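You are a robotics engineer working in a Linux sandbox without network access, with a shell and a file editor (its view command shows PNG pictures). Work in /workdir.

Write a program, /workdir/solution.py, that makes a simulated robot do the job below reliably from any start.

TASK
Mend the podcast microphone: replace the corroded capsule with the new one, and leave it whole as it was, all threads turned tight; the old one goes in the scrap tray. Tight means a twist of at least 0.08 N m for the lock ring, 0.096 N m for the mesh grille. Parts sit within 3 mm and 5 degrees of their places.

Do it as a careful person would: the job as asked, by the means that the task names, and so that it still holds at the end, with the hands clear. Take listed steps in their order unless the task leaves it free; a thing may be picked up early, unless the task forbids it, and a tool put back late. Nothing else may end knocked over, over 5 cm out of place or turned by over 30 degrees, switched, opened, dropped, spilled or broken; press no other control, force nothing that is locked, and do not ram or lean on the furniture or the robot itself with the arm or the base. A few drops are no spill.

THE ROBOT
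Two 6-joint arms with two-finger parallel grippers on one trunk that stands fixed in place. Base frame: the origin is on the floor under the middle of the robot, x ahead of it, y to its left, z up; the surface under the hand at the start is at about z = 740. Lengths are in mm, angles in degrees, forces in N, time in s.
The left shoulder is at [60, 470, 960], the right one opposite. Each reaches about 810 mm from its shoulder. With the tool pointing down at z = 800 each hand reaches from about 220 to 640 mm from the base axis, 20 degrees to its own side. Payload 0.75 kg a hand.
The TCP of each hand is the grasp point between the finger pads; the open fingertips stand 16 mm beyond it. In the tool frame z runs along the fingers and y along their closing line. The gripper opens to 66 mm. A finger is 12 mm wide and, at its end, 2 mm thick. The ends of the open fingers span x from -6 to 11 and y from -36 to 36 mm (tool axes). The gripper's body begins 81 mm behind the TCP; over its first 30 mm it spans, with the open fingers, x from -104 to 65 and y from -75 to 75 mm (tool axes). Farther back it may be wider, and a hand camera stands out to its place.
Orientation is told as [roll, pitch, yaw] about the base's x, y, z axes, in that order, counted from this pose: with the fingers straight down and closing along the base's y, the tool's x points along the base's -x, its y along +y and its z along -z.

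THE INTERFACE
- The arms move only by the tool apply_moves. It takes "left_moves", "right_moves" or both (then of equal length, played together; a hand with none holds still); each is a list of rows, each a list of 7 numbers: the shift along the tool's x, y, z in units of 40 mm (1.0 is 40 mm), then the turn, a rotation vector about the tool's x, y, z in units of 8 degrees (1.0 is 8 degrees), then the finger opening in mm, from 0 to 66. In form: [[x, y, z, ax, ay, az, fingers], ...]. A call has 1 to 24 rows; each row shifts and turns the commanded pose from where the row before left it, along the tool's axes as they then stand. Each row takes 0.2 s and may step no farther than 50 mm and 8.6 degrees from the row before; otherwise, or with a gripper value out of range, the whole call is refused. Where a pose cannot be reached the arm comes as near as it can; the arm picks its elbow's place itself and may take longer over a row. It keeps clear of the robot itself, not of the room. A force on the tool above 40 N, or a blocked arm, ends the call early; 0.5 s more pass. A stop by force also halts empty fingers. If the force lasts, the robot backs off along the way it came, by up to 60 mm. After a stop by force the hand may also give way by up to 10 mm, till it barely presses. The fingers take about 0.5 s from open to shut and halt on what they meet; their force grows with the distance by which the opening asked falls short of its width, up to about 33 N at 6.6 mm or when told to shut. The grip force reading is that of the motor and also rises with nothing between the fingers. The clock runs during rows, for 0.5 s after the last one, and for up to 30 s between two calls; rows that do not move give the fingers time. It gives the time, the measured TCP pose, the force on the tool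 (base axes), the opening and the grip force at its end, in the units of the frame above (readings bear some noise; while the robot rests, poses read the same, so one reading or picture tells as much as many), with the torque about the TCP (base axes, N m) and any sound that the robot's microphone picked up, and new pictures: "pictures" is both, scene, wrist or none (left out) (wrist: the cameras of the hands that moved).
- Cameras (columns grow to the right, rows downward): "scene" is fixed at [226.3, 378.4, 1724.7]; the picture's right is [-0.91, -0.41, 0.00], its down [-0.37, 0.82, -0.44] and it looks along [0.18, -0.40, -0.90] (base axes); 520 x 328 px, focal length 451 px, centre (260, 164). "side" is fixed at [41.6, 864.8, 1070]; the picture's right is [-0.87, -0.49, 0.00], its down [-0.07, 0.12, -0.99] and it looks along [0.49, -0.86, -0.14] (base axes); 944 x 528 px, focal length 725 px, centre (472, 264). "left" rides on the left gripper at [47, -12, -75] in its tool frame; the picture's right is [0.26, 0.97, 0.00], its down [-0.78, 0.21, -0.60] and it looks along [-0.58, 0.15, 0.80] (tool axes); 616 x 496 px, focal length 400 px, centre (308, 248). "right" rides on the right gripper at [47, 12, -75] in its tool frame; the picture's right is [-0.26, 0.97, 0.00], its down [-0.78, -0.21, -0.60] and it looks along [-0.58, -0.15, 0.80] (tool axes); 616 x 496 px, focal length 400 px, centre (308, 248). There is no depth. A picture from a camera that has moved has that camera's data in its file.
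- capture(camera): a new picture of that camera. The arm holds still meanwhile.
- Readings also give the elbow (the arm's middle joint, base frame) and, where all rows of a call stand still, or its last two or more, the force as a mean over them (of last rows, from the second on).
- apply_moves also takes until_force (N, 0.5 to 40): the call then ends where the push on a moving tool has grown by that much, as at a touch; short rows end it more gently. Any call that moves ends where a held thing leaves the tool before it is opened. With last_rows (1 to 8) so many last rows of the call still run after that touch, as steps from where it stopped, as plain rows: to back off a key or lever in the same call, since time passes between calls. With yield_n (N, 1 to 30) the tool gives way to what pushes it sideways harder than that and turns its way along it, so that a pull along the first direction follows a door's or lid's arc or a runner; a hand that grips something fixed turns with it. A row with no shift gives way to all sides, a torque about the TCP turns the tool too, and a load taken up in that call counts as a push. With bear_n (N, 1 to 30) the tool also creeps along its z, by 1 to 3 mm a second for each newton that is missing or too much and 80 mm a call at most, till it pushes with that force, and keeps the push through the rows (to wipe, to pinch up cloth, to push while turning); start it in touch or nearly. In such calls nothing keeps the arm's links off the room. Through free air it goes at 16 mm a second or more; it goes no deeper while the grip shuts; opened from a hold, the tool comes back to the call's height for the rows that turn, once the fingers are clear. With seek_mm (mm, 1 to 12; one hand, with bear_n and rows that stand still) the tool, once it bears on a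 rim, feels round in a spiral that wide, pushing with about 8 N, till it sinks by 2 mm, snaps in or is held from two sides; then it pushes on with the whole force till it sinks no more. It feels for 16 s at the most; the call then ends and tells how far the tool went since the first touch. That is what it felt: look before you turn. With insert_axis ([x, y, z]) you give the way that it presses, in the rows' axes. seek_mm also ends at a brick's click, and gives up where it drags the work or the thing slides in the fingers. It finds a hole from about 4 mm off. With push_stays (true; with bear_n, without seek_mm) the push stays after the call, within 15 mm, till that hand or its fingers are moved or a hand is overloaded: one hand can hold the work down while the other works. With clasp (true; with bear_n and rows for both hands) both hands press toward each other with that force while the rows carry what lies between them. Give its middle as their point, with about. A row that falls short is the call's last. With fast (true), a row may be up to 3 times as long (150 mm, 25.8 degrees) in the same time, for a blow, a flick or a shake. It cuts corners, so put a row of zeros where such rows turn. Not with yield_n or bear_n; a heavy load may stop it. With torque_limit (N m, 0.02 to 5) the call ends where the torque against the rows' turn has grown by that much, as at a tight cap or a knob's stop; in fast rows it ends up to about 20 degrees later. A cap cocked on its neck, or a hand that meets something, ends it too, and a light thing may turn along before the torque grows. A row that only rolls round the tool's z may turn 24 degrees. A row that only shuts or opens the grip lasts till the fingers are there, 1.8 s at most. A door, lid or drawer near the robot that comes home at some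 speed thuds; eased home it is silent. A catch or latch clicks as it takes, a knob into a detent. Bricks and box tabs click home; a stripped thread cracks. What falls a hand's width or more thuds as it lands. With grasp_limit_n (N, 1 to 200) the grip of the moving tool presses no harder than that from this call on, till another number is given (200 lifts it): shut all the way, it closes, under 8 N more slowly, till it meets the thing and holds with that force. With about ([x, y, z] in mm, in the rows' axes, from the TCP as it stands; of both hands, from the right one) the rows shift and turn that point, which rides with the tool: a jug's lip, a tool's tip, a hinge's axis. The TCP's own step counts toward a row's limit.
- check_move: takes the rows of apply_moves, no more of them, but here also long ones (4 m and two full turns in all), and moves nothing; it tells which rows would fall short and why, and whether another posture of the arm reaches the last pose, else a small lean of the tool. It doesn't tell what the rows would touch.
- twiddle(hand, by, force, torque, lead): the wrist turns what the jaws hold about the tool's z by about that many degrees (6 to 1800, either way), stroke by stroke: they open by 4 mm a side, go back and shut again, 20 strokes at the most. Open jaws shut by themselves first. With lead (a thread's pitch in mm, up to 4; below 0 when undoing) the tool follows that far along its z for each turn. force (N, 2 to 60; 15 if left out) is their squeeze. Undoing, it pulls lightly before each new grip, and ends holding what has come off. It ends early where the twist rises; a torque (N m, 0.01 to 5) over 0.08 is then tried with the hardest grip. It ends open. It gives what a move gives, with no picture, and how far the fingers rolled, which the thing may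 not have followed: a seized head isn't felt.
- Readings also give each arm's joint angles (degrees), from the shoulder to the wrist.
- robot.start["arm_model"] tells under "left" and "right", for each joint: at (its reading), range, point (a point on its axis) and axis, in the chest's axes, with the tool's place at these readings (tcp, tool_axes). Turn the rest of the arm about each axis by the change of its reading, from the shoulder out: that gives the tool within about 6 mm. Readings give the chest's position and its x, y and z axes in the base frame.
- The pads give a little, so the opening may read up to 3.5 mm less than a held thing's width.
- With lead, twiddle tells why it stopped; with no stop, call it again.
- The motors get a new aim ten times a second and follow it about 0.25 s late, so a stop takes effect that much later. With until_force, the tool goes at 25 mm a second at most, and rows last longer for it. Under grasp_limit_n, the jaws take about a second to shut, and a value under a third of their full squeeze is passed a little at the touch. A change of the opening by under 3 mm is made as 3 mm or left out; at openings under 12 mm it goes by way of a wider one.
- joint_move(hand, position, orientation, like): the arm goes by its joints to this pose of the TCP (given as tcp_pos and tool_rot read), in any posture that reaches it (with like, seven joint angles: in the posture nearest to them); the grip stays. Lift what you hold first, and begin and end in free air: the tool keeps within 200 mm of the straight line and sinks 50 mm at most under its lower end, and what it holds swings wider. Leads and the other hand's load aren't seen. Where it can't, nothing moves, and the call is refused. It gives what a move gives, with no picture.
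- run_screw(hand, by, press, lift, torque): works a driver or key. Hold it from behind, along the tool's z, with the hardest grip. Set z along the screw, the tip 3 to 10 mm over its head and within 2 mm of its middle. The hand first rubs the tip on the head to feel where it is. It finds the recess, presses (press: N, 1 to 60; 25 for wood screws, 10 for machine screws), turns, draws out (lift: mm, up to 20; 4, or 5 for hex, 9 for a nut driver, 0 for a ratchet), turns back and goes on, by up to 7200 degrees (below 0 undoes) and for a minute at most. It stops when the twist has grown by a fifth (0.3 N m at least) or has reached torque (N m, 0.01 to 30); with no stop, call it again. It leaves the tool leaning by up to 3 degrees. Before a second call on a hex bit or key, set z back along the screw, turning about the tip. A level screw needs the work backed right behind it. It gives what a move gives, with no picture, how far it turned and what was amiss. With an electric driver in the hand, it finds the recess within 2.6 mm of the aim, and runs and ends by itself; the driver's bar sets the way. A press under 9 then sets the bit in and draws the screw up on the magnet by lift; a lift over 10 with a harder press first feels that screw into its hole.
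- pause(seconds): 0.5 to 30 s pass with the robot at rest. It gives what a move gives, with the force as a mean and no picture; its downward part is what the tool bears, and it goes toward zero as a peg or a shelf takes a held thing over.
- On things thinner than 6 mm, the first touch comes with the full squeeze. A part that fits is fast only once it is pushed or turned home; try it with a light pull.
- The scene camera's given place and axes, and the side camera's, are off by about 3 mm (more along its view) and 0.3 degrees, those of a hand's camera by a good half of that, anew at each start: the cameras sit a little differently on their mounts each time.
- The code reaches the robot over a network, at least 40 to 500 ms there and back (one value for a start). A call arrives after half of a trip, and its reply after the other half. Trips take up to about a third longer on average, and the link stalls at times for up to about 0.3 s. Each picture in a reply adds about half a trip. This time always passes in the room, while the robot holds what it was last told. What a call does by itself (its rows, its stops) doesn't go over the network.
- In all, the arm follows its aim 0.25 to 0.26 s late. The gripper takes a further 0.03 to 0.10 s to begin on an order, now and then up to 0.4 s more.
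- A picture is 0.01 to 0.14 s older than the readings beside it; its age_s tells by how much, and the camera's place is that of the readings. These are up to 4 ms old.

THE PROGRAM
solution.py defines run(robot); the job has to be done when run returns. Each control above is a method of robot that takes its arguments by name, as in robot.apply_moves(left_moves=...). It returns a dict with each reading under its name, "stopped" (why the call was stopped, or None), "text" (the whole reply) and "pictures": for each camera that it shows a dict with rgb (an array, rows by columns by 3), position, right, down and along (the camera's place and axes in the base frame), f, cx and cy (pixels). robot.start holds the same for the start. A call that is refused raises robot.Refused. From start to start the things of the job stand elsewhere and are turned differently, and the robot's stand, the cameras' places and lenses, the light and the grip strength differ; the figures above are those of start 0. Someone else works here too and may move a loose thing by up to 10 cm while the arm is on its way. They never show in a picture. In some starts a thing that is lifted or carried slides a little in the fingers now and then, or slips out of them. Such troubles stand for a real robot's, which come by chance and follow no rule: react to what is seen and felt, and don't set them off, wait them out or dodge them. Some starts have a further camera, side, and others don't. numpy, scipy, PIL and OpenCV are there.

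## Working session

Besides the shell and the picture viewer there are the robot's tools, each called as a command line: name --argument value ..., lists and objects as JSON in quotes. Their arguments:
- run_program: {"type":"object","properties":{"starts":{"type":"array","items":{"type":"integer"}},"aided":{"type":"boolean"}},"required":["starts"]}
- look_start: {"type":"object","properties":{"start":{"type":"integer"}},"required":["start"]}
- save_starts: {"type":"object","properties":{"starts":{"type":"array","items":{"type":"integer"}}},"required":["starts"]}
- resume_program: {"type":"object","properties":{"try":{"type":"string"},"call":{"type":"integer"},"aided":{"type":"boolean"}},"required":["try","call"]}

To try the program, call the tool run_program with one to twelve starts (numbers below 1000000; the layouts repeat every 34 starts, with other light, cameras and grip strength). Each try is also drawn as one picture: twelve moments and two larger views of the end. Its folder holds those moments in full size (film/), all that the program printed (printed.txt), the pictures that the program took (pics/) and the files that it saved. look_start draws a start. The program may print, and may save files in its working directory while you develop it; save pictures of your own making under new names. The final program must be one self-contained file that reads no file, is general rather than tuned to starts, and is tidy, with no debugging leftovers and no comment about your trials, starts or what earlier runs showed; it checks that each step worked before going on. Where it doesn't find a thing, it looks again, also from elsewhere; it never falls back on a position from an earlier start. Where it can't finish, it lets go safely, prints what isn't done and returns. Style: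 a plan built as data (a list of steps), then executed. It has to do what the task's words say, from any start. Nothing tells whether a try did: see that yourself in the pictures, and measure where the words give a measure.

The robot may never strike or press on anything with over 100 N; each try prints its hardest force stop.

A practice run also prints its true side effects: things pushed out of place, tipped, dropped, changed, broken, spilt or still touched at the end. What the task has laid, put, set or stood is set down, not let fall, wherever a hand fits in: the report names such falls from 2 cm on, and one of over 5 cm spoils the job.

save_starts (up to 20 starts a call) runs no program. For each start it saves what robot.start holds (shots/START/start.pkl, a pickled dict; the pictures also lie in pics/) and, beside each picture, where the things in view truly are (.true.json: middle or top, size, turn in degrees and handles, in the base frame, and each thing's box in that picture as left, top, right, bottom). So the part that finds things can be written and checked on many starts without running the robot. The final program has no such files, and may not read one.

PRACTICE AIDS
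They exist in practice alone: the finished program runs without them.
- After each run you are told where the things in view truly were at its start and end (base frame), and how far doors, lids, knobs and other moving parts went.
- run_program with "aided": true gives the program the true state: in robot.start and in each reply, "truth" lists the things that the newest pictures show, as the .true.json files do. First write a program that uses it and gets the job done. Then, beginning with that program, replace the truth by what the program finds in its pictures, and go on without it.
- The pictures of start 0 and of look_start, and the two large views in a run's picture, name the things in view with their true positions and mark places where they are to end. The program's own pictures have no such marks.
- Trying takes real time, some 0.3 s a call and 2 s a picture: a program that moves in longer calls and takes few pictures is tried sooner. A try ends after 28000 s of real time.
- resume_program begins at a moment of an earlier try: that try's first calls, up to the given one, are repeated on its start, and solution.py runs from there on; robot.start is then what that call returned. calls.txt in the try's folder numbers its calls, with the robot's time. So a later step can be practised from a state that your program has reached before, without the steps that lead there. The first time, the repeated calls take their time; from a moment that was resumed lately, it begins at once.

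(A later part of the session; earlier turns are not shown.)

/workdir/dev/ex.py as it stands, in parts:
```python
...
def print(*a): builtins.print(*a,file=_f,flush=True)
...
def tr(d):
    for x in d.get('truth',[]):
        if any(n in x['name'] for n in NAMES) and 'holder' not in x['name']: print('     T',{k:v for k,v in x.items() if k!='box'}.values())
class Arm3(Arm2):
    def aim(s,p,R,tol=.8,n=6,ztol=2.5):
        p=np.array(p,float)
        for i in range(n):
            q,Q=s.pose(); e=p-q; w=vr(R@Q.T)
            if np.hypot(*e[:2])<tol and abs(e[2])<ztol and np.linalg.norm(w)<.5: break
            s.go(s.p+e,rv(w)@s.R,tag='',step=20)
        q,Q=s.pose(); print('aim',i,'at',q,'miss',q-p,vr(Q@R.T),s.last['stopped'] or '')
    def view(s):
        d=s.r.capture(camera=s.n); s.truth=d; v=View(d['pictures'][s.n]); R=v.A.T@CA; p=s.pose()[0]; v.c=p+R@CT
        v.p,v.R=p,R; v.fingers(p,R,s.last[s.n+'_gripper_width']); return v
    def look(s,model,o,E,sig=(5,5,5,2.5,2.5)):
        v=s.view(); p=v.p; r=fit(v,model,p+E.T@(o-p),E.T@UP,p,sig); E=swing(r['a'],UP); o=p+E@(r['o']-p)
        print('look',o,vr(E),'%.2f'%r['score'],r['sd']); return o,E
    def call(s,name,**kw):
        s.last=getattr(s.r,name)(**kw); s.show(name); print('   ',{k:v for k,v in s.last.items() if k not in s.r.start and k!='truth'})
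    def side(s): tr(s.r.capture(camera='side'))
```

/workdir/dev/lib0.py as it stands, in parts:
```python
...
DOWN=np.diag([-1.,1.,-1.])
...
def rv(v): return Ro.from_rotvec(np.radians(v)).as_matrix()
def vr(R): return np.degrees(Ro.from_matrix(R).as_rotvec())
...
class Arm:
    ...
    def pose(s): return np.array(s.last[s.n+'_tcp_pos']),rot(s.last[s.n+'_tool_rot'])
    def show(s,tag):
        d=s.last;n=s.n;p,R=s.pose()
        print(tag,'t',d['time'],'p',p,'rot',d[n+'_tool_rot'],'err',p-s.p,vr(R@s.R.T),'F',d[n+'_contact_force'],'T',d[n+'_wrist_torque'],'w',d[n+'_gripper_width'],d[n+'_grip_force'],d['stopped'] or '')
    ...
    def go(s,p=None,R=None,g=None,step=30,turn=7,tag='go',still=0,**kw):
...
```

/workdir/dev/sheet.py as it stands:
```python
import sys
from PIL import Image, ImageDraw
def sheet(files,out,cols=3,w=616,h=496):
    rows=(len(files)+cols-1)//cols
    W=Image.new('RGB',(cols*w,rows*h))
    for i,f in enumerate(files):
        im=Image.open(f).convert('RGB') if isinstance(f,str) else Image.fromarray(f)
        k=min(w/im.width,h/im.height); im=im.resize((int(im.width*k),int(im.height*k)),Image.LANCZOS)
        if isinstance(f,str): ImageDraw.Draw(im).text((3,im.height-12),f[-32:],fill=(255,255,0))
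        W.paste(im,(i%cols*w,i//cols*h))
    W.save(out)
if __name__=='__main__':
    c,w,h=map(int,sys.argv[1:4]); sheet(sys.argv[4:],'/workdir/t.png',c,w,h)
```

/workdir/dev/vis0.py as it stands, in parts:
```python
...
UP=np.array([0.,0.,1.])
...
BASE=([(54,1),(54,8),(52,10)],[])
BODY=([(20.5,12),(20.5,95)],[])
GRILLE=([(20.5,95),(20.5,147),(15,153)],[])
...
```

run_program --starts '[0]' --aided true

```text
start 0: the program ran to its end; ended at 37 s after 38 calls; force stops 0; side effects: mic foam is still touched; picture: runs/006_start0/film.png
truly, at the start (base frame, mm): podcast microphone middle [479.0, 156.0, 796.0], turned -60.0 degrees; new capsule middle [294.0, -88.0, 755.0], turned -145.0 degrees; foam windscreen middle [479.0, 156.0, 876.0], turned -60.0 degrees; mesh grille middle [479.0, 156.0, 864.0], turned -60.0 degrees; scrap tray top [502.0, -70.0, 744.0], turned -90.0 degrees; capsule holder middle [362.0, -40.0, 746.0], turned 90.0 degrees; scrap tray middle [502.0, -70.0, 753.0], turned -90.0 degrees; red plug middle [408.0, -425.0, 745.0], turned 90.0 degrees; black keycap middle [362.0, 456.0, 745.0], turned -84.0 degrees
truly, at the end (base frame, mm): podcast microphone middle [479.0, 157.0, 796.0], turned -60.0 degrees; new capsule middle [294.0, -88.0, 755.0], turned -145.0 degrees; foam windscreen middle [478.0, 156.0, 943.0], turned -60.0 degrees; mesh grille middle [479.0, 157.0, 864.0], turned -60.0 degrees; scrap tray top [502.0, -70.0, 744.0], turned -90.0 degrees; leaflet middle [754.0, 153.0, 873.0], turned -88.0 degrees; red plug middle [408.0, -425.0, 745.0], turned 90.0 degrees; scrap tray middle [502.0, -70.0, 753.0], turned -90.0 degrees; capsule holder middle [362.0, -40.0, 746.0], turned 90.0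 degrees; red plug middle [408.0, -465.0, 745.0], turned 90.0 degrees; jog wheel middle [542.0, 450.0, 748.0], turned 90.0 degrees; red patch lead middle [524.0, -445.0, 742.0]
```

```bash
cd /workdir; d=$(ls -d runs/* | tail -1); cat $d/log.txt | grep -v 'new caps'; tail -1 $d/calls.txt; python3 dev/sheet.py 4 462 372 $(ls $d/pics/*.png | grep -v /000)
```

```text
go t 2.2 p [ 299.7 -297.4  998.8] rot [-0.7, 0.9, 0.2] err [-0.3  2.6 -1.2] [ 0.3  0.2 -0.1] F [4.7, 4.5, 1.9] T [-0.1, 0.05, -0.08] w 66.0 0.1 
aim 2 at [479.  154.  950.2] miss [ 0.  -2.   0.2] [-0.1  0.2 -0.3] 
look [479.28 159.55 738.16] [ 0.53 -1.77  0.  ] 0.94 [0.27 0.18 0.33 0.1  0.14]
aim 5 at [476.9 158.8 924. ] miss [-2.38 -0.75 -4.16] [ 0.33  0.53 -0.1 ] 
look [479.4  159.9  738.13] [ 0.48 -1.83  0.  ] 0.93 [0.19 0.12 0.22 0.09 0.13]
aim 5 at [481.7 159.4 884.4] miss [ 2.3  -0.5  -1.73] [-0.12 -0.13 -0.09] 
look [479.98 159.45 737.83] [ 0.46 -1.74  0.  ] 0.85 [0.08 0.06 0.12 0.1  0.1 ]
aim 5 at [479.7 159.9 885.8] miss [-0.28  0.45 -0.03] [0.16 0.06 0.  ] 
     T dict_values(['podcast microphone', [479.0, 156.0, 796.0], [108.0, 108.0, 113.0], -60.0, 0, [740.0, 853.0]])
     T dict_values(['foam windscreen', [479.0, 156.0, 876.0], [55.0, 55.0, 58.0], -60.0, 0, [847.0, 905.0]])
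     T dict_values(['mesh grille', [479.0, 156.0, 864.0], [41.0, 41.0, 58.0], -60.0, 0, [835.0, 893.0]])
go t 25.4 p [480.8 158.7 886.5] rot [-0.4, 1.3, -0.2] err [  0.73   1.85 -10.42] [0.68 1.3  0.47] F [5.4, -2.9, -0.6] T [-0.03, 0.0, 0.06] w 53.4 10.3 
     T dict_values(['podcast microphone', [479.0, 156.0, 796.0], [108.0, 108.0, 113.0], -60.0, 0, [740.0, 853.0]])
     T dict_values(['foam windscreen', [479.0, 155.0, 876.0], [55.0, 55.0, 58.0], -60.0, 0, [848.0, 905.0]])
     T dict_values(['mesh grille', [479.0, 156.0, 864.0], [41.0, 41.0, 58.0], -60.0, 0, [835.0, 893.0]])
go t 27.4 p [480.  159.8 890.2] rot [0.0, 1.6, -0.3] err [ -0.07   2.95 -16.72] [1.09 1.6  0.37] F [2.4, -1.2, -6.6] T [-0.12, -0.13, 0.02] w 53.5 10.6 
go t 28.8 p [479.8 159.8 900.6] rot [-0.1, 1.4, -0.3] err [ -0.27   2.95 -16.32] [0.99 1.4  0.37] F [3.9, -2.0, -5.5] T [-0.09, -0.17, 0.0] w 53.5 10.7 
     T dict_values(['podcast microphone', [479.0, 157.0, 796.0], [108.0, 108.0, 113.0], -60.0, 0, [740.0, 853.0]])
     T dict_values(['foam windscreen', [478.0, 157.0, 891.0], [55.0, 55.0, 58.0], -61.0, 1, [861.0, 920.0]])
     T dict_values(['mesh grille', [479.0, 157.0, 864.0], [41.0, 41.0, 58.0], -60.0, 0, [835.0, 893.0]])
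go t 30.6 p [479.9 159.5 909.7] rot [0.0, 1.5, -0.3] err [ -0.17   2.65 -17.22] [1.09 1.5  0.37] F [2.2, -0.3, -7.4] T [-0.14, -0.15, -0.02] w 53.5 11.0 
go t 32.1 p [478.6 160.3 918.4] rot [0.2, 1.9, -0.3] err [ -1.47   3.45 -18.52] [1.29 1.9  0.36] F [-1.1, 1.5, -8.6] T [-0.08, -0.14, -0.02] w 53.5 10.8 
     T dict_values(['podcast microphone', [479.0, 157.0, 797.0], [108.0, 108.0, 113.0], -60.0, 0, [740.0, 854.0]])
     T dict_values(['foam windscreen', [477.0, 157.0, 909.0], [55.0, 55.0, 58.0], -60.0, 1, [880.0, 938.0]])
     T dict_values(['mesh grille', [478.0, 157.0, 865.0], [41.0, 41.0, 58.0], -60.0, 1, [835.0, 894.0]])
go t 33.8 p [479.9 159.4 931.9] rot [0.0, 1.6, -0.4] err [ -0.17   2.55 -15.02] [1.09 1.6  0.27] F [0.4, 1.2, -5.1] T [-0.04, -0.1, -0.02] w 53.5 11.2 
go t 35.3 p [479.2 159.8 941.9] rot [0.1, 1.7, -0.4] err [ -0.87   2.95 -15.02] [1.19 1.7  0.26] F [-0.2, 0.3, -5.0] T [-0.06, -0.1, 0.0] w 53.5 10.6 
go t 36.8 p [479.7 159.  952.4] rot [0.0, 1.6, -0.5] err [ -0.37   2.15 -14.52] [1.09 1.6  0.17] F [0.9, 1.3, -4.4] T [-0.02, -0.1, -0.03] w 53.5 10.6 
     T dict_values(['podcast microphone', [479.0, 157.0, 796.0], [108.0, 108.0, 113.0], -60.0, 0, [740.0, 853.0]])
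     T dict_values(['foam windscreen', [478.0, 156.0, 942.0], [55.0, 55.0, 58.0], -60.0, 1, [913.0, 972.0]])
     T dict_values(['mesh grille', [479.0, 157.0, 864.0], [41.0, 41.0, 58.0], -60.0, 0, [835.0, 893.0]])
38 37.2 s capture
```

View /workdir/t.png

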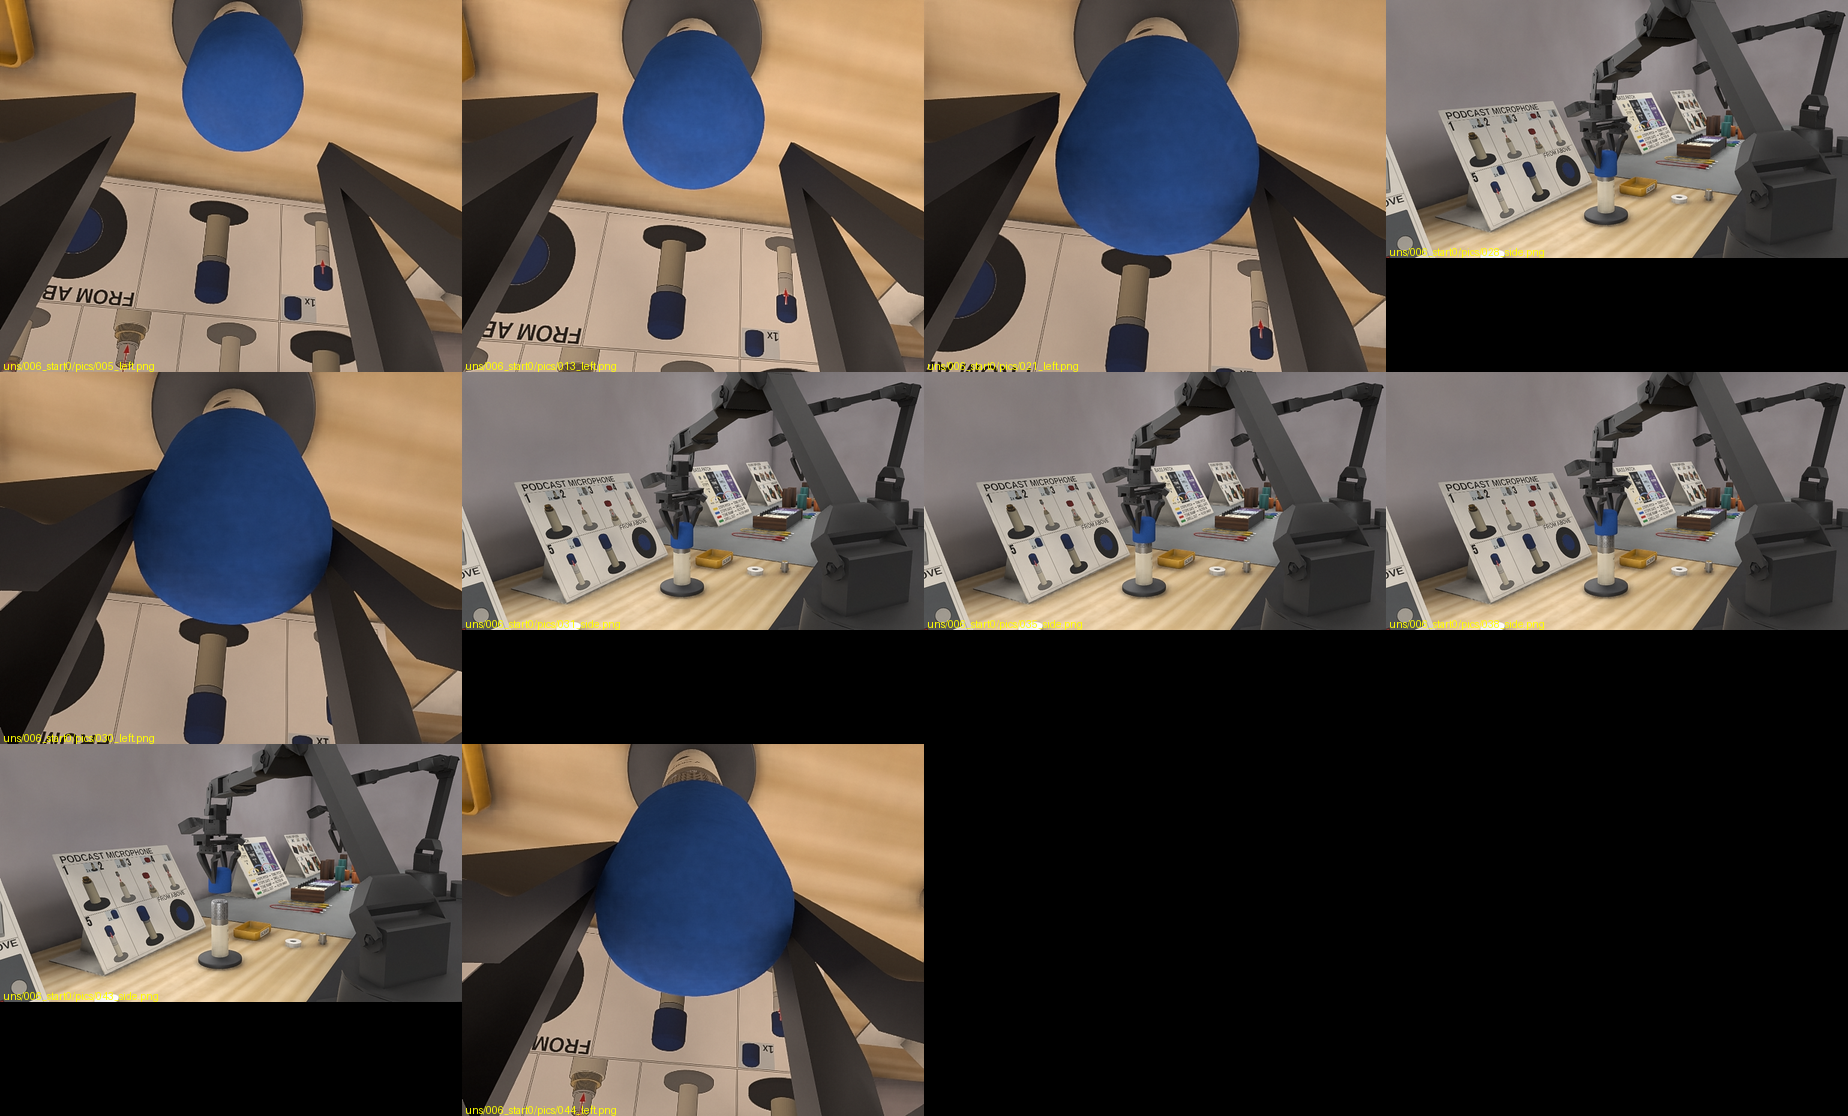

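```bash
cd /workdir; sed -i "s/print('     T',{k:v for k,v in x.items() if k!='box'}.values())/print('     T',*[v for k,v in x.items() if k!='box'])/; s/and 'holder' not in x\['name'\]/and 'holder' not in x['name'] and x['name'] not in SKIP/; s/^NAMES=/SKIP=()\nNAMES=/" dev/ex.py; cat > dev/e5.py <<'E'
SKIP=('new capsule','foam windscreen')
def run(robot):
    print(list(robot.start))
    L=Arm3(robot,'left');L.g=0
    o=np.array([479.6,160.5,738.]);E=rv([.5,-1.8,0]);M=[BASE,BODY,GRILLE]
    L.go([330,280,965]);L.go([330,280,810]);L.view()
    L.go([330,280,770],until_force=4,step=3);L.p,L.R=L.pose()
    L.go(g=66);L.view();L.go(L.p+UP*60);L.view();L.go(L.p+UP*100)
    L.aim(o+UP*185,E.T@DOWN,3,ztol=6); o,E=L.look(M,o,E)
    L.aim(o+UP*136,E.T@DOWN); o,E=L.look(M,o,E); L.aim(o+UP*136,E.T@DOWN); L.side()
    L.go(g=0,grasp_limit_n=20,still=2); L.view()
    for i in range(8):
        L.go(R=L.R@rv([0,0,-5]))
    L.side()
    for i in range(3):
        L.call('twiddle',hand='left',by=-360,force=15,lead=-1.5); L.side(); L.view()
        if L.last['left_gripper_width']<42: break
E
cat dev/lib0.py dev/vis0.py dev/ex.py dev/e5.py > solution.py; tail -4 runs/006_start0/calls.txt
cat > dev/last.sh <<'E'
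cd /workdir; d=$(ls -d runs/* | tail -1); cat $d/log.txt; tail -3 $d/calls.txt; python3 dev/sheet.py 4 462 372 $(ls $d/pics/*$1.png | grep -v /000)
E
```

```text
35 35.3 s apply_moves
36 36.8 s apply_moves
37 36.9 s capture
38 37.2 s capture
```

resume_program --try "006_start0" --call 36 --aided true

```text
start 0: the program ran to its end; ended at 231 s after 45 calls; force stops 0; side effects: none; picture: runs/007_start0/film.png
truly, at the start (base frame, mm): podcast microphone middle [479.0, 156.0, 796.0], turned -60.0 degrees; new capsule middle [294.0, -88.0, 755.0], turned -145.0 degrees; foam windscreen middle [479.0, 156.0, 876.0], turned -60.0 degrees; mesh grille middle [479.0, 156.0, 864.0], turned -60.0 degrees; scrap tray top [502.0, -70.0, 744.0], turned -90.0 degrees; capsule holder middle [362.0, -40.0, 746.0], turned 90.0 degrees; scrap tray middle [502.0, -70.0, 753.0], turned -90.0 degrees; red plug middle [408.0, -425.0, 745.0], turned 90.0 degrees; black keycap middle [362.0, 456.0, 745.0], turned -84.0 degrees
truly, at the end (base frame, mm): podcast microphone middle [479.0, 155.0, 796.0], turned -59.0 degrees; new capsule middle [294.0, -88.0, 755.0], turned -145.0 degrees; foam windscreen middle [337.0, 267.0, 769.0], turned -62.0 degrees; mesh grille middle [479.0, 155.0, 864.0], turned 44.0 degrees; scrap tray top [502.0, -70.0, 744.0], turned -90.0 degrees; scrap tray middle [502.0, -70.0, 753.0], turned -90.0 degrees; capsule holder middle [362.0, -40.0, 746.0], turned 90.0 degrees; leaflet middle [754.0, 153.0, 873.0], turned -88.0 degrees; red plug middle [408.0, -425.0, 745.0], turned 90.0 degrees; jog wheel middle [542.0, 450.0, 748.0], turned 90.0 degrees; red plug middle [408.0, -465.0, 745.0], turned 90.0 degrees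; black keycap middle [362.0, 456.0, 745.0], turned -84.0 degrees; red patch lead middle [524.0, -445.0, 742.0]
```

```bash
bash /workdir/dev/last.sh left
```

```text
['stopped', 'text', 'time', 'left_tcp_pos', 'left_tool_rot', 'left_contact_force', 'left_wrist_torque', 'left_gripper_width', 'left_grip_force', 'left_joint angles', 'left_elbow', 'right_tcp_pos', 'right_tool_rot', 'right_contact_force', 'right_wrist_torque', 'right_gripper_width', 'right_grip_force', 'right_joint angles', 'right_elbow', "left joints allow a turn about the tool's z of", 'chest position', 'chest axes', 'truth', 'pictures', 'arm_model']
go t 38.8 p [331.1 275.4 972.5] rot [-1.1, 0.3, -0.7] err [ 1.1 -4.6  7.5] [-1.11 -1.29 -0.18] F [5.4, -5.6, 1.3] T [0.1, 0.07, 0.07] w 53.5 10.5 
go t 40.7 p [337.8 271.6 823. ] rot [-1.7, -0.5, -0.7] err [ 7.8 -8.4 13. ] [-1.72 -2.08 -0.18] F [1.9, -0.3, 3.2] T [0.07, 0.06, 0.04] w 53.5 10.4 
go t 44.4 p [338.4 271.2 782.1] rot [-1.7, -0.5, -0.7] err [ 8.4 -8.8 12.1] [-1.72 -2.08 -0.18] F [0.5, -1.8, 2.8] T [0.11, 0.07, 0.07] w 53.5 10.7 
go t 45.3 p [338.1 270.9 782. ] rot [-1.9, -0.4, -0.8] err [-0.3 -0.3 -0.1] [-0.2  0.1 -0.1] F [0.1, -1.0, 3.3] T [0.06, 0.03, 0.06] w 66.0 0.1 
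go t 46.7 p [332.1 274.4 832.8] rot [-1.1, 1.1, -1.2] err [-6.3  3.2 -9.3] [ 0.63  1.59 -0.5 ] F [-1.7, 0.1, -4.6] T [-0.09, -0.04, -0.02] w 66.0 0.1 
go t 48.4 p [334.4 274.8 930.2] rot [-1.1, 1.2, -1.2] err [ -4.    3.6 -11.9] [ 0.63  1.69 -0.5 ] F [-1.9, -0.2, -4.2] T [-0.09, -0.03, -0.06] w 66.0 0.0 
aim 2 at [479.5 159.7 923.6] miss [-0.1 -0.8  0.6] [ 0.3 -0.1  0.3] 
look [479.25 159.82 738.32] [ 0.56 -1.73  0.  ] 0.81 [0.3  0.24 0.47 0.11 0.14]
aim 5 at [481.  157.8 874.8] miss [ 1.75 -2.02  0.48] [-0.34 -0.33 -0.08] 
look [479.37 159.69 739.4 ] [ 0.62 -1.71  0.  ] 0.77 [0.16 0.08 0.19 0.07 0.12]
aim 5 at [479.7 159.8 876.8] miss [0.33 0.11 1.4 ] [-0.08 -0.21  0.01] 
     T podcast microphone [479.0, 157.0, 796.0] [108.0, 108.0, 113.0] -60.0 0 [740.0, 853.0]
     T mesh grille [479.0, 157.0, 864.0] [41.0, 41.0, 58.0] -60.0 0 [835.0, 893.0]
go t 65.5 p [481.3 159.5 879.1] rot [-0.9, 1.3, 0.2] err [ -4.35   2.81 -12.62] [ 1.05  1.58 -0.11] F [-1.2, 1.2, 0.8] T [0.01, -0.1, 0.03] w 39.6 18.5 
go t 66.8 p [481.4 159.6 879.1] rot [-0.8, 1.3, 4.2] err [ -4.25   2.91 -12.62] [ 1.06  1.5  -1.11] F [0.1, -0.7, -0.1] T [0.27, 0.14, -0.28] w 39.6 18.8 
go t 67.6 p [481.4 159.6 879.1] rot [-0.6, 1.3, 9.3] err [ -4.25   2.91 -12.62] [ 1.15  1.45 -1.01] F [-1.9, 1.5, -0.2] T [0.14, -0.08, -0.27] w 39.6 19.1 
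go t 68.5 p [481.5 159.8 879.1] rot [-0.5, 1.4, 14.5] err [ -4.15   3.11 -12.62] [ 1.12  1.5  -0.81] F [-1.9, 0.5, -0.7] T [0.21, 0.02, -0.21] w 39.6 19.4 
go t 69.4 p [481.5 159.9 879.1] rot [-0.3, 1.4, 19.6] err [ -4.15   3.21 -12.62] [ 1.2   1.49 -0.71] F [-2.5, -0.1, 0.5] T [0.17, 0.02, -0.18] w 39.6 18.7 
go t 70.3 p [481.5 160.1 879.2] rot [-0.1, 1.4, 24.6] err [ -4.15   3.41 -12.52] [ 1.28  1.5  -0.71] F [-7.3, 4.6, 0.4] T [0.12, -0.04, -0.18] w 39.6 18.8 
go t 71.2 p [481.4 160.2 879.2] rot [0.0, 1.4, 29.7] err [ -4.25   3.51 -12.52] [ 1.26  1.49 -0.61] F [-6.9, 5.6, 0.0] T [0.11, -0.01, -0.09] w 39.6 19.2 
go t 72.0 p [481.4 160.4 879.2] rot [0.2, 1.4, 34.5] err [ -4.25   3.71 -12.52] [ 1.32  1.54 -0.82] F [-7.1, 5.8, 0.1] T [0.06, -0.06, -0.1] w 39.6 18.7 
go t 72.9 p [481.3 160.5 879.2] rot [0.4, 1.4, 39.7] err [ -4.35   3.81 -12.52] [ 1.37  1.61 -0.62] F [-6.5, 4.4, -0.6] T [0.11, -0.08, -0.13] w 39.6 19.3 
     T podcast microphone [479.0, 156.0, 796.0] [108.0, 108.0, 113.0] -59.0 0 [740.0, 853.0]
     T mesh grille [479.0, 156.0, 864.0] [41.0, 41.0, 58.0] -21.0 0 [835.0, 893.0]
twiddle t 133.0 p [481.  158.1 843.8] rot [2.4, 0.3, 140.6] err [ -4.65   1.41 -47.92] [  0.81   4.66 100.23] F [3.1, -3.4, 1.0] T [0.13, 0.07, -0.1] w 65.7 0.1 
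    {'left_mean force': [2.14, -2.07, 2.04], 'right_mean force': [0.03, 0.27, -0.21], 'fingers rolled': -63.0, 'strokes': 4}
     T podcast microphone [479.0, 155.0, 796.0] [108.0, 108.0, 113.0] -59.0 0 [740.0, 853.0]
     T mesh grille [479.0, 155.0, 864.0] [41.0, 41.0, 58.0] 41.0 0 [835.0, 893.0]
twiddle t 198.7 p [482.5 155.9 820.9] rot [3.1, -0.2, 141.0] err [ -3.15  -0.79 -70.82] [  1.36   5.47 100.62] F [4.7, -3.1, 3.3] T [0.19, 0.04, -0.01] w 66.0 0.1 
    {'left_mean force': [3.45, -3.1, 3.57], 'right_mean force': [-0.02, 0.13, -0.19], 'fingers rolled': -3.0, 'strokes': 3}
     T podcast microphone [479.0, 155.0, 796.0] [108.0, 108.0, 113.0] -59.0 0 [740.0, 853.0]
     T mesh grille [479.0, 156.0, 864.0] [41.0, 41.0, 58.0] 47.0 0 [835.0, 893.0]
twiddle t 230.7 p [486.1 159.1 820.5] rot [4.0, -1.4, 141.7] err [  0.45   2.41 -71.22] [  2.68   6.54 101.33] F [4.8, -2.9, 2.2] T [-0.01, -0.04, -0.01] w 66.0 0.1 the force on the tool changed by as much as was asked; the commanded pose is now the measured one
    {'fingers rolled': 0.0, 'strokes': 0}
     T podcast microphone [479.0, 155.0, 796.0] [108.0, 108.0, 113.0] -59.0 0 [740.0, 853.0]
     T mesh grille [479.0, 155.0, 864.0] [41.0, 41.0, 58.0] 44.0 0 [835.0, 893.0]
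79 230.7 s twiddle
80 230.9 s capture
81 231.1 s capture
```

View /workdir/t.png

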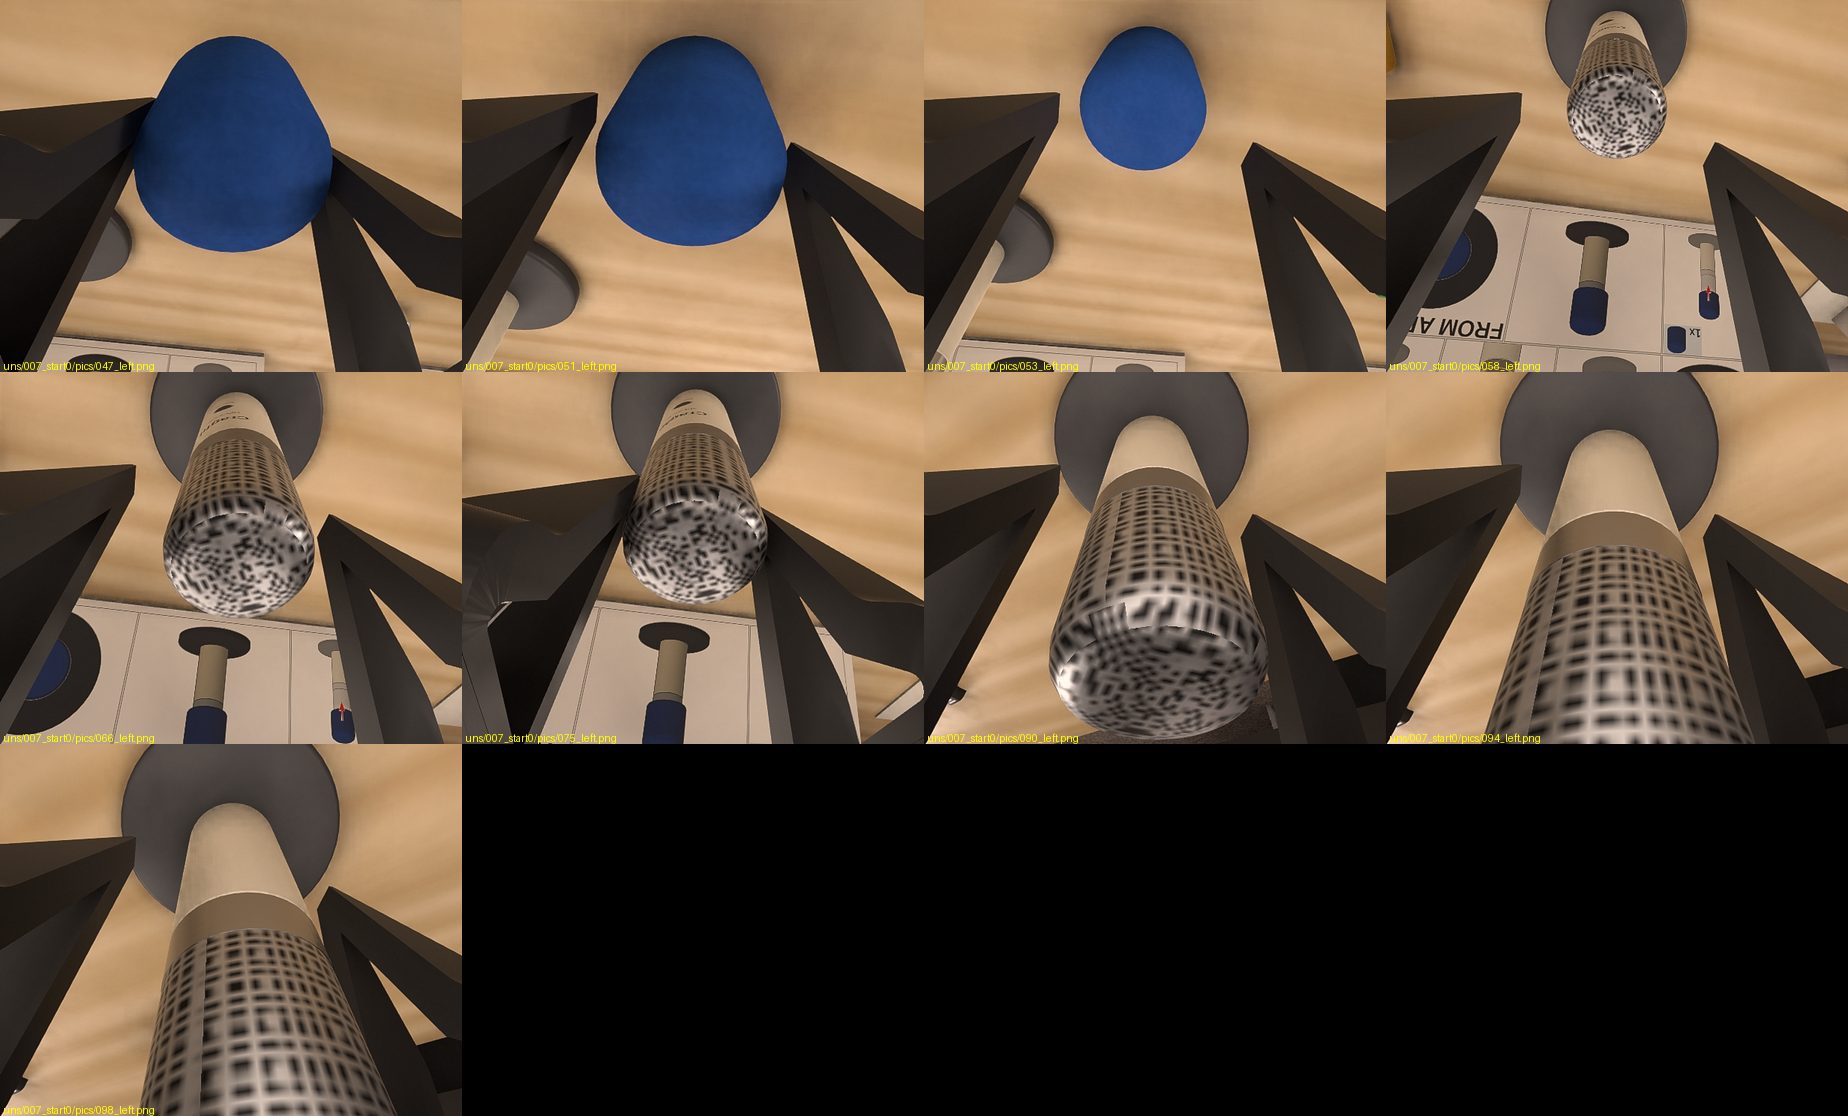

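```bash
cd /workdir; grep -n -B3 twiddle runs/007_start0/calls.txt | head -4; cat > dev/e6.py <<'E'
SKIP=('new capsule','foam windscreen')
def run(robot):
    L=Arm3(robot,'left');L.g=0
    def roll(a,dz=0,tag='roll'):
        n=int(np.ceil(abs(a)/12)); L.last=robot.apply_moves(left_moves=[[0,0,dz/40/n,0,0,a/n/8,L.g]]*n); L.R=L.R@rv([0,0,a]); L.p=L.p+L.R[:,2]*dz; L.show(tag)
    print(L.last['left_joint angles'])
    for k in range(4):
        L.go(g=52,tag=''); roll(240); L.go(g=0,grasp_limit_n=15,still=2)
        for i in range(2): roll(-120)
        L.side(); L.view()
        L.go(L.p+UP*8,step=2,still=3); L.side(); L.go(L.p-UP*8,step=2)
E
cat dev/lib0.py dev/vis0.py dev/ex.py dev/e6.py > solution.py
```

```text
70-70 72.0 s apply_moves
71-71 72.9 s apply_moves
72-72 73.1 s capture
73:73 133.0 s twiddle
```

resume_program --try "007_start0" --call 71 --aided true

```text
start 0: the program ran to its end; ended at 143 s after 40 calls; force stops 0; side effects: mic grille is still touched; picture: runs/008_start0/film.png
truly, at the start (base frame, mm): podcast microphone middle [479.0, 156.0, 796.0], turned -60.0 degrees; new capsule middle [294.0, -88.0, 755.0], turned -145.0 degrees; foam windscreen middle [479.0, 156.0, 876.0], turned -60.0 degrees; mesh grille middle [479.0, 156.0, 864.0], turned -60.0 degrees; scrap tray top [502.0, -70.0, 744.0], turned -90.0 degrees; capsule holder middle [362.0, -40.0, 746.0], turned 90.0 degrees; scrap tray middle [502.0, -70.0, 753.0], turned -90.0 degrees; red plug middle [408.0, -425.0, 745.0], turned 90.0 degrees; black keycap middle [362.0, 456.0, 745.0], turned -84.0 degrees
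truly, at the end (base frame, mm): podcast microphone middle [484.0, 155.0, 797.0], turned -47.0 degrees; new capsule middle [294.0, -88.0, 755.0], turned -145.0 degrees; foam windscreen middle [337.0, 267.0, 769.0], turned -62.0 degrees; mesh grille middle [484.0, 155.0, 867.0], turned -139.0 degrees; scrap tray top [502.0, -70.0, 744.0], turned -90.0 degrees; scrap tray middle [502.0, -70.0, 753.0], turned -90.0 degrees; leaflet middle [754.0, 153.0, 873.0], turned -88.0 degrees; capsule holder middle [362.0, -40.0, 746.0], turned 90.0 degrees; red plug middle [408.0, -425.0, 745.0], turned 90.0 degrees; red plug middle [408.0, -465.0, 745.0], turned 90.0 degrees; jog wheel middle [542.0, 450.0, 748.0], turned 90.0 degrees; red patch lead middle [524.0, -445.0, 742.0]; green keycap middle [482.0, 508.0, 745.0], turned -90.0 degrees; yellow keycap middle [482.0, 560.0, 745.0], turned -92.0 degrees
```

```bash
bash /workdir/dev/last.sh left | sed 's/err \[[^]]*\]//'
```

```text
[35.8, 39.1, 0.0, 65.7, 1.4, 76.0, 75.1]
roll t 78.5 p [482.2 159.2 879.6] rot [1.3, -0.8, 160.8]  [-0.35 -0.13  1.12] F [-2.2, 3.2, -0.8] T [0.09, 0.05, 0.07] w 51.6 0.1 
go t 80.4 p [481.4 158.1 880. ] rot [1.5, -0.8, 160.5]  [-0.54 -0.07  0.82] F [-7.9, 5.7, 0.9] T [-0.12, -0.14, 0.05] w 40.0 12.6 
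roll t 83.0 p [481.3 160.2 880.5] rot [-1.5, -0.5, -80.5]  [-0.16  0.06 -0.2 ] F [-4.6, 4.5, 2.3] T [0.01, -0.03, -0.13] w 40.0 12.3 
roll t 85.7 p [480.9 155.  880.6] rot [-0.6, 1.6, 39.3]  [-0.9  -0.48 -0.37] F [-1.8, -0.6, -0.4] T [-0.06, 0.07, -0.11] w 39.7 15.6 
     T podcast microphone [483.0, 152.0, 797.0] [108.0, 108.0, 113.0] -50.0 1 [740.0, 854.0]
     T mesh grille [483.0, 153.0, 865.0] [41.0, 41.0, 58.0] -139.0 1 [836.0, 895.0]
go t 88.3 p [480.5 155.5 881.1] rot [-0.4, 1.7, 39.6]  [-0.81 -0.28 -0.08] F [3.8, -3.4, -5.9] T [-0.21, -0.26, -0.12] w 39.7 15.3 
     T podcast microphone [483.0, 152.0, 797.0] [108.0, 108.0, 113.0] -50.0 1 [740.0, 855.0]
     T mesh grille [483.0, 153.0, 866.0] [41.0, 41.0, 58.0] -139.0 1 [836.0, 895.0]
go t 90.0 p [481.4 155.1 880.7] rot [-0.7, 1.6, 39.6]  [-0.97 -0.55 -0.07] F [8.9, -8.5, 0.4] T [0.24, 0.2, -0.11] w 39.7 16.1 
roll t 95.8 p [483.4 157.6 881.8] rot [1.6, -0.3, 160.7]  [-0.81 -0.5   1.02] F [-2.2, 0.4, 0.1] T [-0.07, -0.05, 0.09] w 51.7 0.0 
go t 97.7 p [483.  155.9 881.6] rot [1.6, -0.1, 160.4]  [-0.88 -0.69  0.72] F [2.2, -2.7, -0.4] T [-0.15, 0.01, 0.07] w 40.1 12.2 
roll t 100.3 p [484.1 156.  882.2] rot [-0.6, -1.5, -80.7]  [-1.   -0.99 -0.39] F [0.4, 0.0, 0.0] T [-0.02, 0.04, -0.14] w 40.3 12.7 
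roll t 103.1 p [485.1 157.1 882. ] rot [-1.0, 1.2, 39.9]  [-0.95 -1.05  0.23] F [4.6, -4.5, 0.7] T [0.05, -0.06, -0.12] w 40.3 12.4 
     T podcast microphone [485.0, 153.0, 797.0] [108.0, 108.0, 113.0] -48.0 0 [740.0, 853.0]
     T mesh grille [484.0, 153.0, 866.0] [41.0, 41.0, 58.0] 99.0 0 [837.0, 895.0]
go t 106.2 p [483.5 158.1 883.3] rot [-0.4, 1.4, 40.0]  [-0.61 -0.51  0.32] F [-0.2, -1.6, -3.8] T [-0.18, -0.18, -0.05] w 40.0 16.1 
     T podcast microphone [484.0, 154.0, 797.0] [108.0, 108.0, 113.0] -48.0 1 [740.0, 855.0]
     T mesh grille [483.0, 154.0, 866.0] [41.0, 41.0, 58.0] 99.0 1 [837.0, 896.0]
go t 107.9 p [484.6 157.5 883.1] rot [-0.8, 1.3, 40.1]  [-0.86 -0.85  0.43] F [3.5, -2.5, 0.3] T [0.21, 0.27, -0.07] w 40.1 16.1 
roll t 113.5 p [484.4 157.8 882.3] rot [1.5, 0.0, 160.8]  [-0.81 -0.82  1.12] F [2.2, -3.1, 0.8] T [0.0, -0.16, 0.05] w 52.1 0.1 
go t 115.4 p [483.  156.9 882.3] rot [1.6, 0.0, 160.2]  [-0.91 -0.78  0.52] F [8.5, -7.4, 3.1] T [0.12, 0.14, 0.06] w 39.8 12.1 
roll t 118.0 p [483.7 156.5 883. ] rot [-0.6, -1.5, -80.6]  [-1.   -0.99 -0.29] F [3.1, -2.5, -0.5] T [-0.01, 0.12, -0.08] w 39.8 13.0 
roll t 120.7 p [485.  158.1 883.3] rot [-0.9, 1.0, 39.6]  [-0.75 -1.14 -0.07] F [4.2, -2.0, 0.6] T [0.29, 0.08, -0.17] w 39.8 12.2 
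     T podcast microphone [484.0, 154.0, 797.0] [108.0, 108.0, 113.0] -47.0 0 [740.0, 853.0]
     T mesh grille [484.0, 154.0, 866.0] [41.0, 41.0, 58.0] -21.0 0 [837.0, 896.0]
go t 123.8 p [483.8 158.8 884.3] rot [-0.4, 1.4, 39.8]  [-0.61 -0.51  0.12] F [-3.6, 2.0, -5.7] T [-0.14, -0.35, -0.08] w 39.6 16.0 
     T podcast microphone [484.0, 154.0, 797.0] [108.0, 108.0, 113.0] -47.0 1 [740.0, 855.0]
     T mesh grille [483.0, 155.0, 867.0] [41.0, 41.0, 58.0] -21.0 1 [838.0, 896.0]
go t 125.5 p [484.1 158.7 884.1] rot [-0.6, 1.3, 39.8]  [-0.7  -0.72  0.12] F [0.2, 0.0, 0.4] T [0.3, 0.27, -0.09] w 39.6 16.0 
roll t 131.3 p [484.3 158.8 883.4] rot [1.5, -0.1, 160.6]  [-0.78 -0.72  0.92] F [1.4, -1.4, 0.7] T [0.04, 0.09, 0.09] w 51.6 0.0 
go t 133.2 p [483.5 157.7 883.3] rot [1.6, -0.1, 160.4]  [-0.88 -0.69  0.72] F [7.4, -5.3, 6.1] T [0.13, 0.16, 0.09] w 40.1 12.2 
roll t 135.8 p [484.4 156.6 883.4] rot [-0.6, -1.6, -80.4]  [-1.09 -1.01 -0.09] F [6.3, -4.2, 0.7] T [0.0, 0.27, -0.14] w 40.3 13.3 
roll t 138.5 p [485.  158.2 884. ] rot [-0.9, 1.1, 39.5]  [-0.81 -1.06 -0.17] F [4.1, -2.7, 1.8] T [0.08, -0.05, -0.16] w 40.3 12.5 
     T podcast microphone [485.0, 154.0, 796.0] [108.0, 108.0, 113.0] -47.0 0 [740.0, 853.0]
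     T mesh grille [484.0, 154.0, 867.0] [41.0, 41.0, 58.0] -140.0 0 [838.0, 896.0]
go t 141.6 p [483.1 159.3 885.2] rot [-0.3, 1.4, 40.2]  [-0.54 -0.45  0.52] F [-1.9, 0.8, -5.3] T [-0.11, -0.36, 0.09] w 40.0 15.9 
     T podcast microphone [484.0, 155.0, 797.0] [108.0, 108.0, 113.0] -47.0 1 [740.0, 855.0]
     T mesh grille [483.0, 155.0, 868.0] [41.0, 41.0, 58.0] -139.0 1 [838.0, 897.0]
go t 143.3 p [484.4 158.7 885.1] rot [-0.6, 1.3, 40.2]  [-0.7  -0.72  0.52] F [0.8, -0.3, 0.0] T [0.2, 0.22, 0.07] w 40.1 15.7 
109 141.6 s apply_moves
110 141.8 s capture
111 143.3 s apply_moves
```

```bash
cd /workdir; cat >> dev/ex.py <<'E'
    def roll(s,a,dz=0,tag='roll',rate=12):
        n=int(np.ceil(abs(a)/rate)); s.last=s.r.apply_moves(left_moves=[[0,0,dz/40/n,0,0,a/n/8,s.g]]*n); s.R=s.R@rv([0,0,a]); s.p=s.p+s.R[:,2]*dz
        if tag: s.show(tag)
    def show(s,tag):
        d=s.last;n=s.n;p,R=s.pose()
        print(tag,d['time'],p,d[n+'_tool_rot'],'dz %.1f lag %.1f'%((p-s.p)[2],vr(R@s.R.T)[2]),'F',d[n+'_contact_force'],'T',d[n+'_wrist_torque'][2],'w',d[n+'_gripper_width'],d[n+'_grip_force'],d['stopped'] or '',*[l for l in d['text'].split('\n') if 'sound' in l or 'hear' in l])
E
cat > dev/e6.py <<'E'
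SKIP=('new capsule','foam windscreen')
def run(robot):
    L=Arm3(robot,'left');L.g=0
    for k in range(8):
        L.go(g=52,tag=''); L.roll(180,tag=''); L.go(g=0,grasp_limit_n=15,still=2,tag='')
        L.roll(-180,-.5); z=L.pose()[0][2]
        L.go(L.p+UP*13,step=2,still=3); L.side()
        if L.pose()[0][2]>z+6: break
        L.go(L.p-UP*13,step=2,tag='')
    L.view()
    for i in range(4): L.go(L.p+UP*13,step=3); L.view()
    L.side()
    L.go([340,130,950]);L.go([340,130,810]);L.view()
    L.go(L.p+UP*(779-L.pose()[0][2]),step=3)
    L.go(g=66);L.view();L.go(L.p+UP*60);L.view();L.go(L.p+UP*100)
    o=np.array([484.6,158.5,738.]);E=rv([.5,-1.8,0])
    L.aim(o+UP*175,E.T@DOWN,3,ztol=6); L.view(); L.side()
    L.aim(o+UP*140,E.T@DOWN,3,ztol=6); L.view()
E
cat dev/lib0.py dev/vis0.py dev/ex.py dev/e6.py > solution.py
```

```text
(no output)
```

resume_program --try "008_start0" --call 111 --aided true

```text
start 0: the program ran to its end; ended at 295 s after 89 calls; force stops 0; side effects: none; picture: runs/009_start0/film.png
truly, at the start (base frame, mm): podcast microphone middle [479.0, 156.0, 796.0], turned -60.0 degrees; new capsule middle [294.0, -88.0, 755.0], turned -145.0 degrees; foam windscreen middle [479.0, 156.0, 876.0], turned -60.0 degrees; mesh grille middle [479.0, 156.0, 864.0], turned -60.0 degrees; scrap tray top [502.0, -70.0, 744.0], turned -90.0 degrees; capsule holder middle [362.0, -40.0, 746.0], turned 90.0 degrees; scrap tray middle [502.0, -70.0, 753.0], turned -90.0 degrees; red plug middle [408.0, -425.0, 745.0], turned 90.0 degrees; black keycap middle [362.0, 456.0, 745.0], turned -84.0 degrees
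truly, at the end (base frame, mm): podcast microphone middle [484.0, 138.0, 796.0], turned 7.0 degrees; new capsule middle [294.0, -88.0, 755.0], turned -145.0 degrees; foam windscreen middle [337.0, 267.0, 769.0], turned -62.0 degrees; mesh grille middle [484.0, 138.0, 867.0], turned -20.0 degrees; scrap tray top [502.0, -70.0, 744.0], turned -90.0 degrees; capsule holder middle [362.0, -40.0, 746.0], turned 90.0 degrees; scrap tray middle [502.0, -70.0, 753.0], turned -90.0 degrees; red plug middle [408.0, -425.0, 745.0], turned 90.0 degrees; red plug middle [408.0, -465.0, 745.0], turned 90.0 degrees; red patch lead middle [524.0, -445.0, 742.0]; leaflet middle [754.0, 153.0, 873.0], turned -88.0 degrees
```

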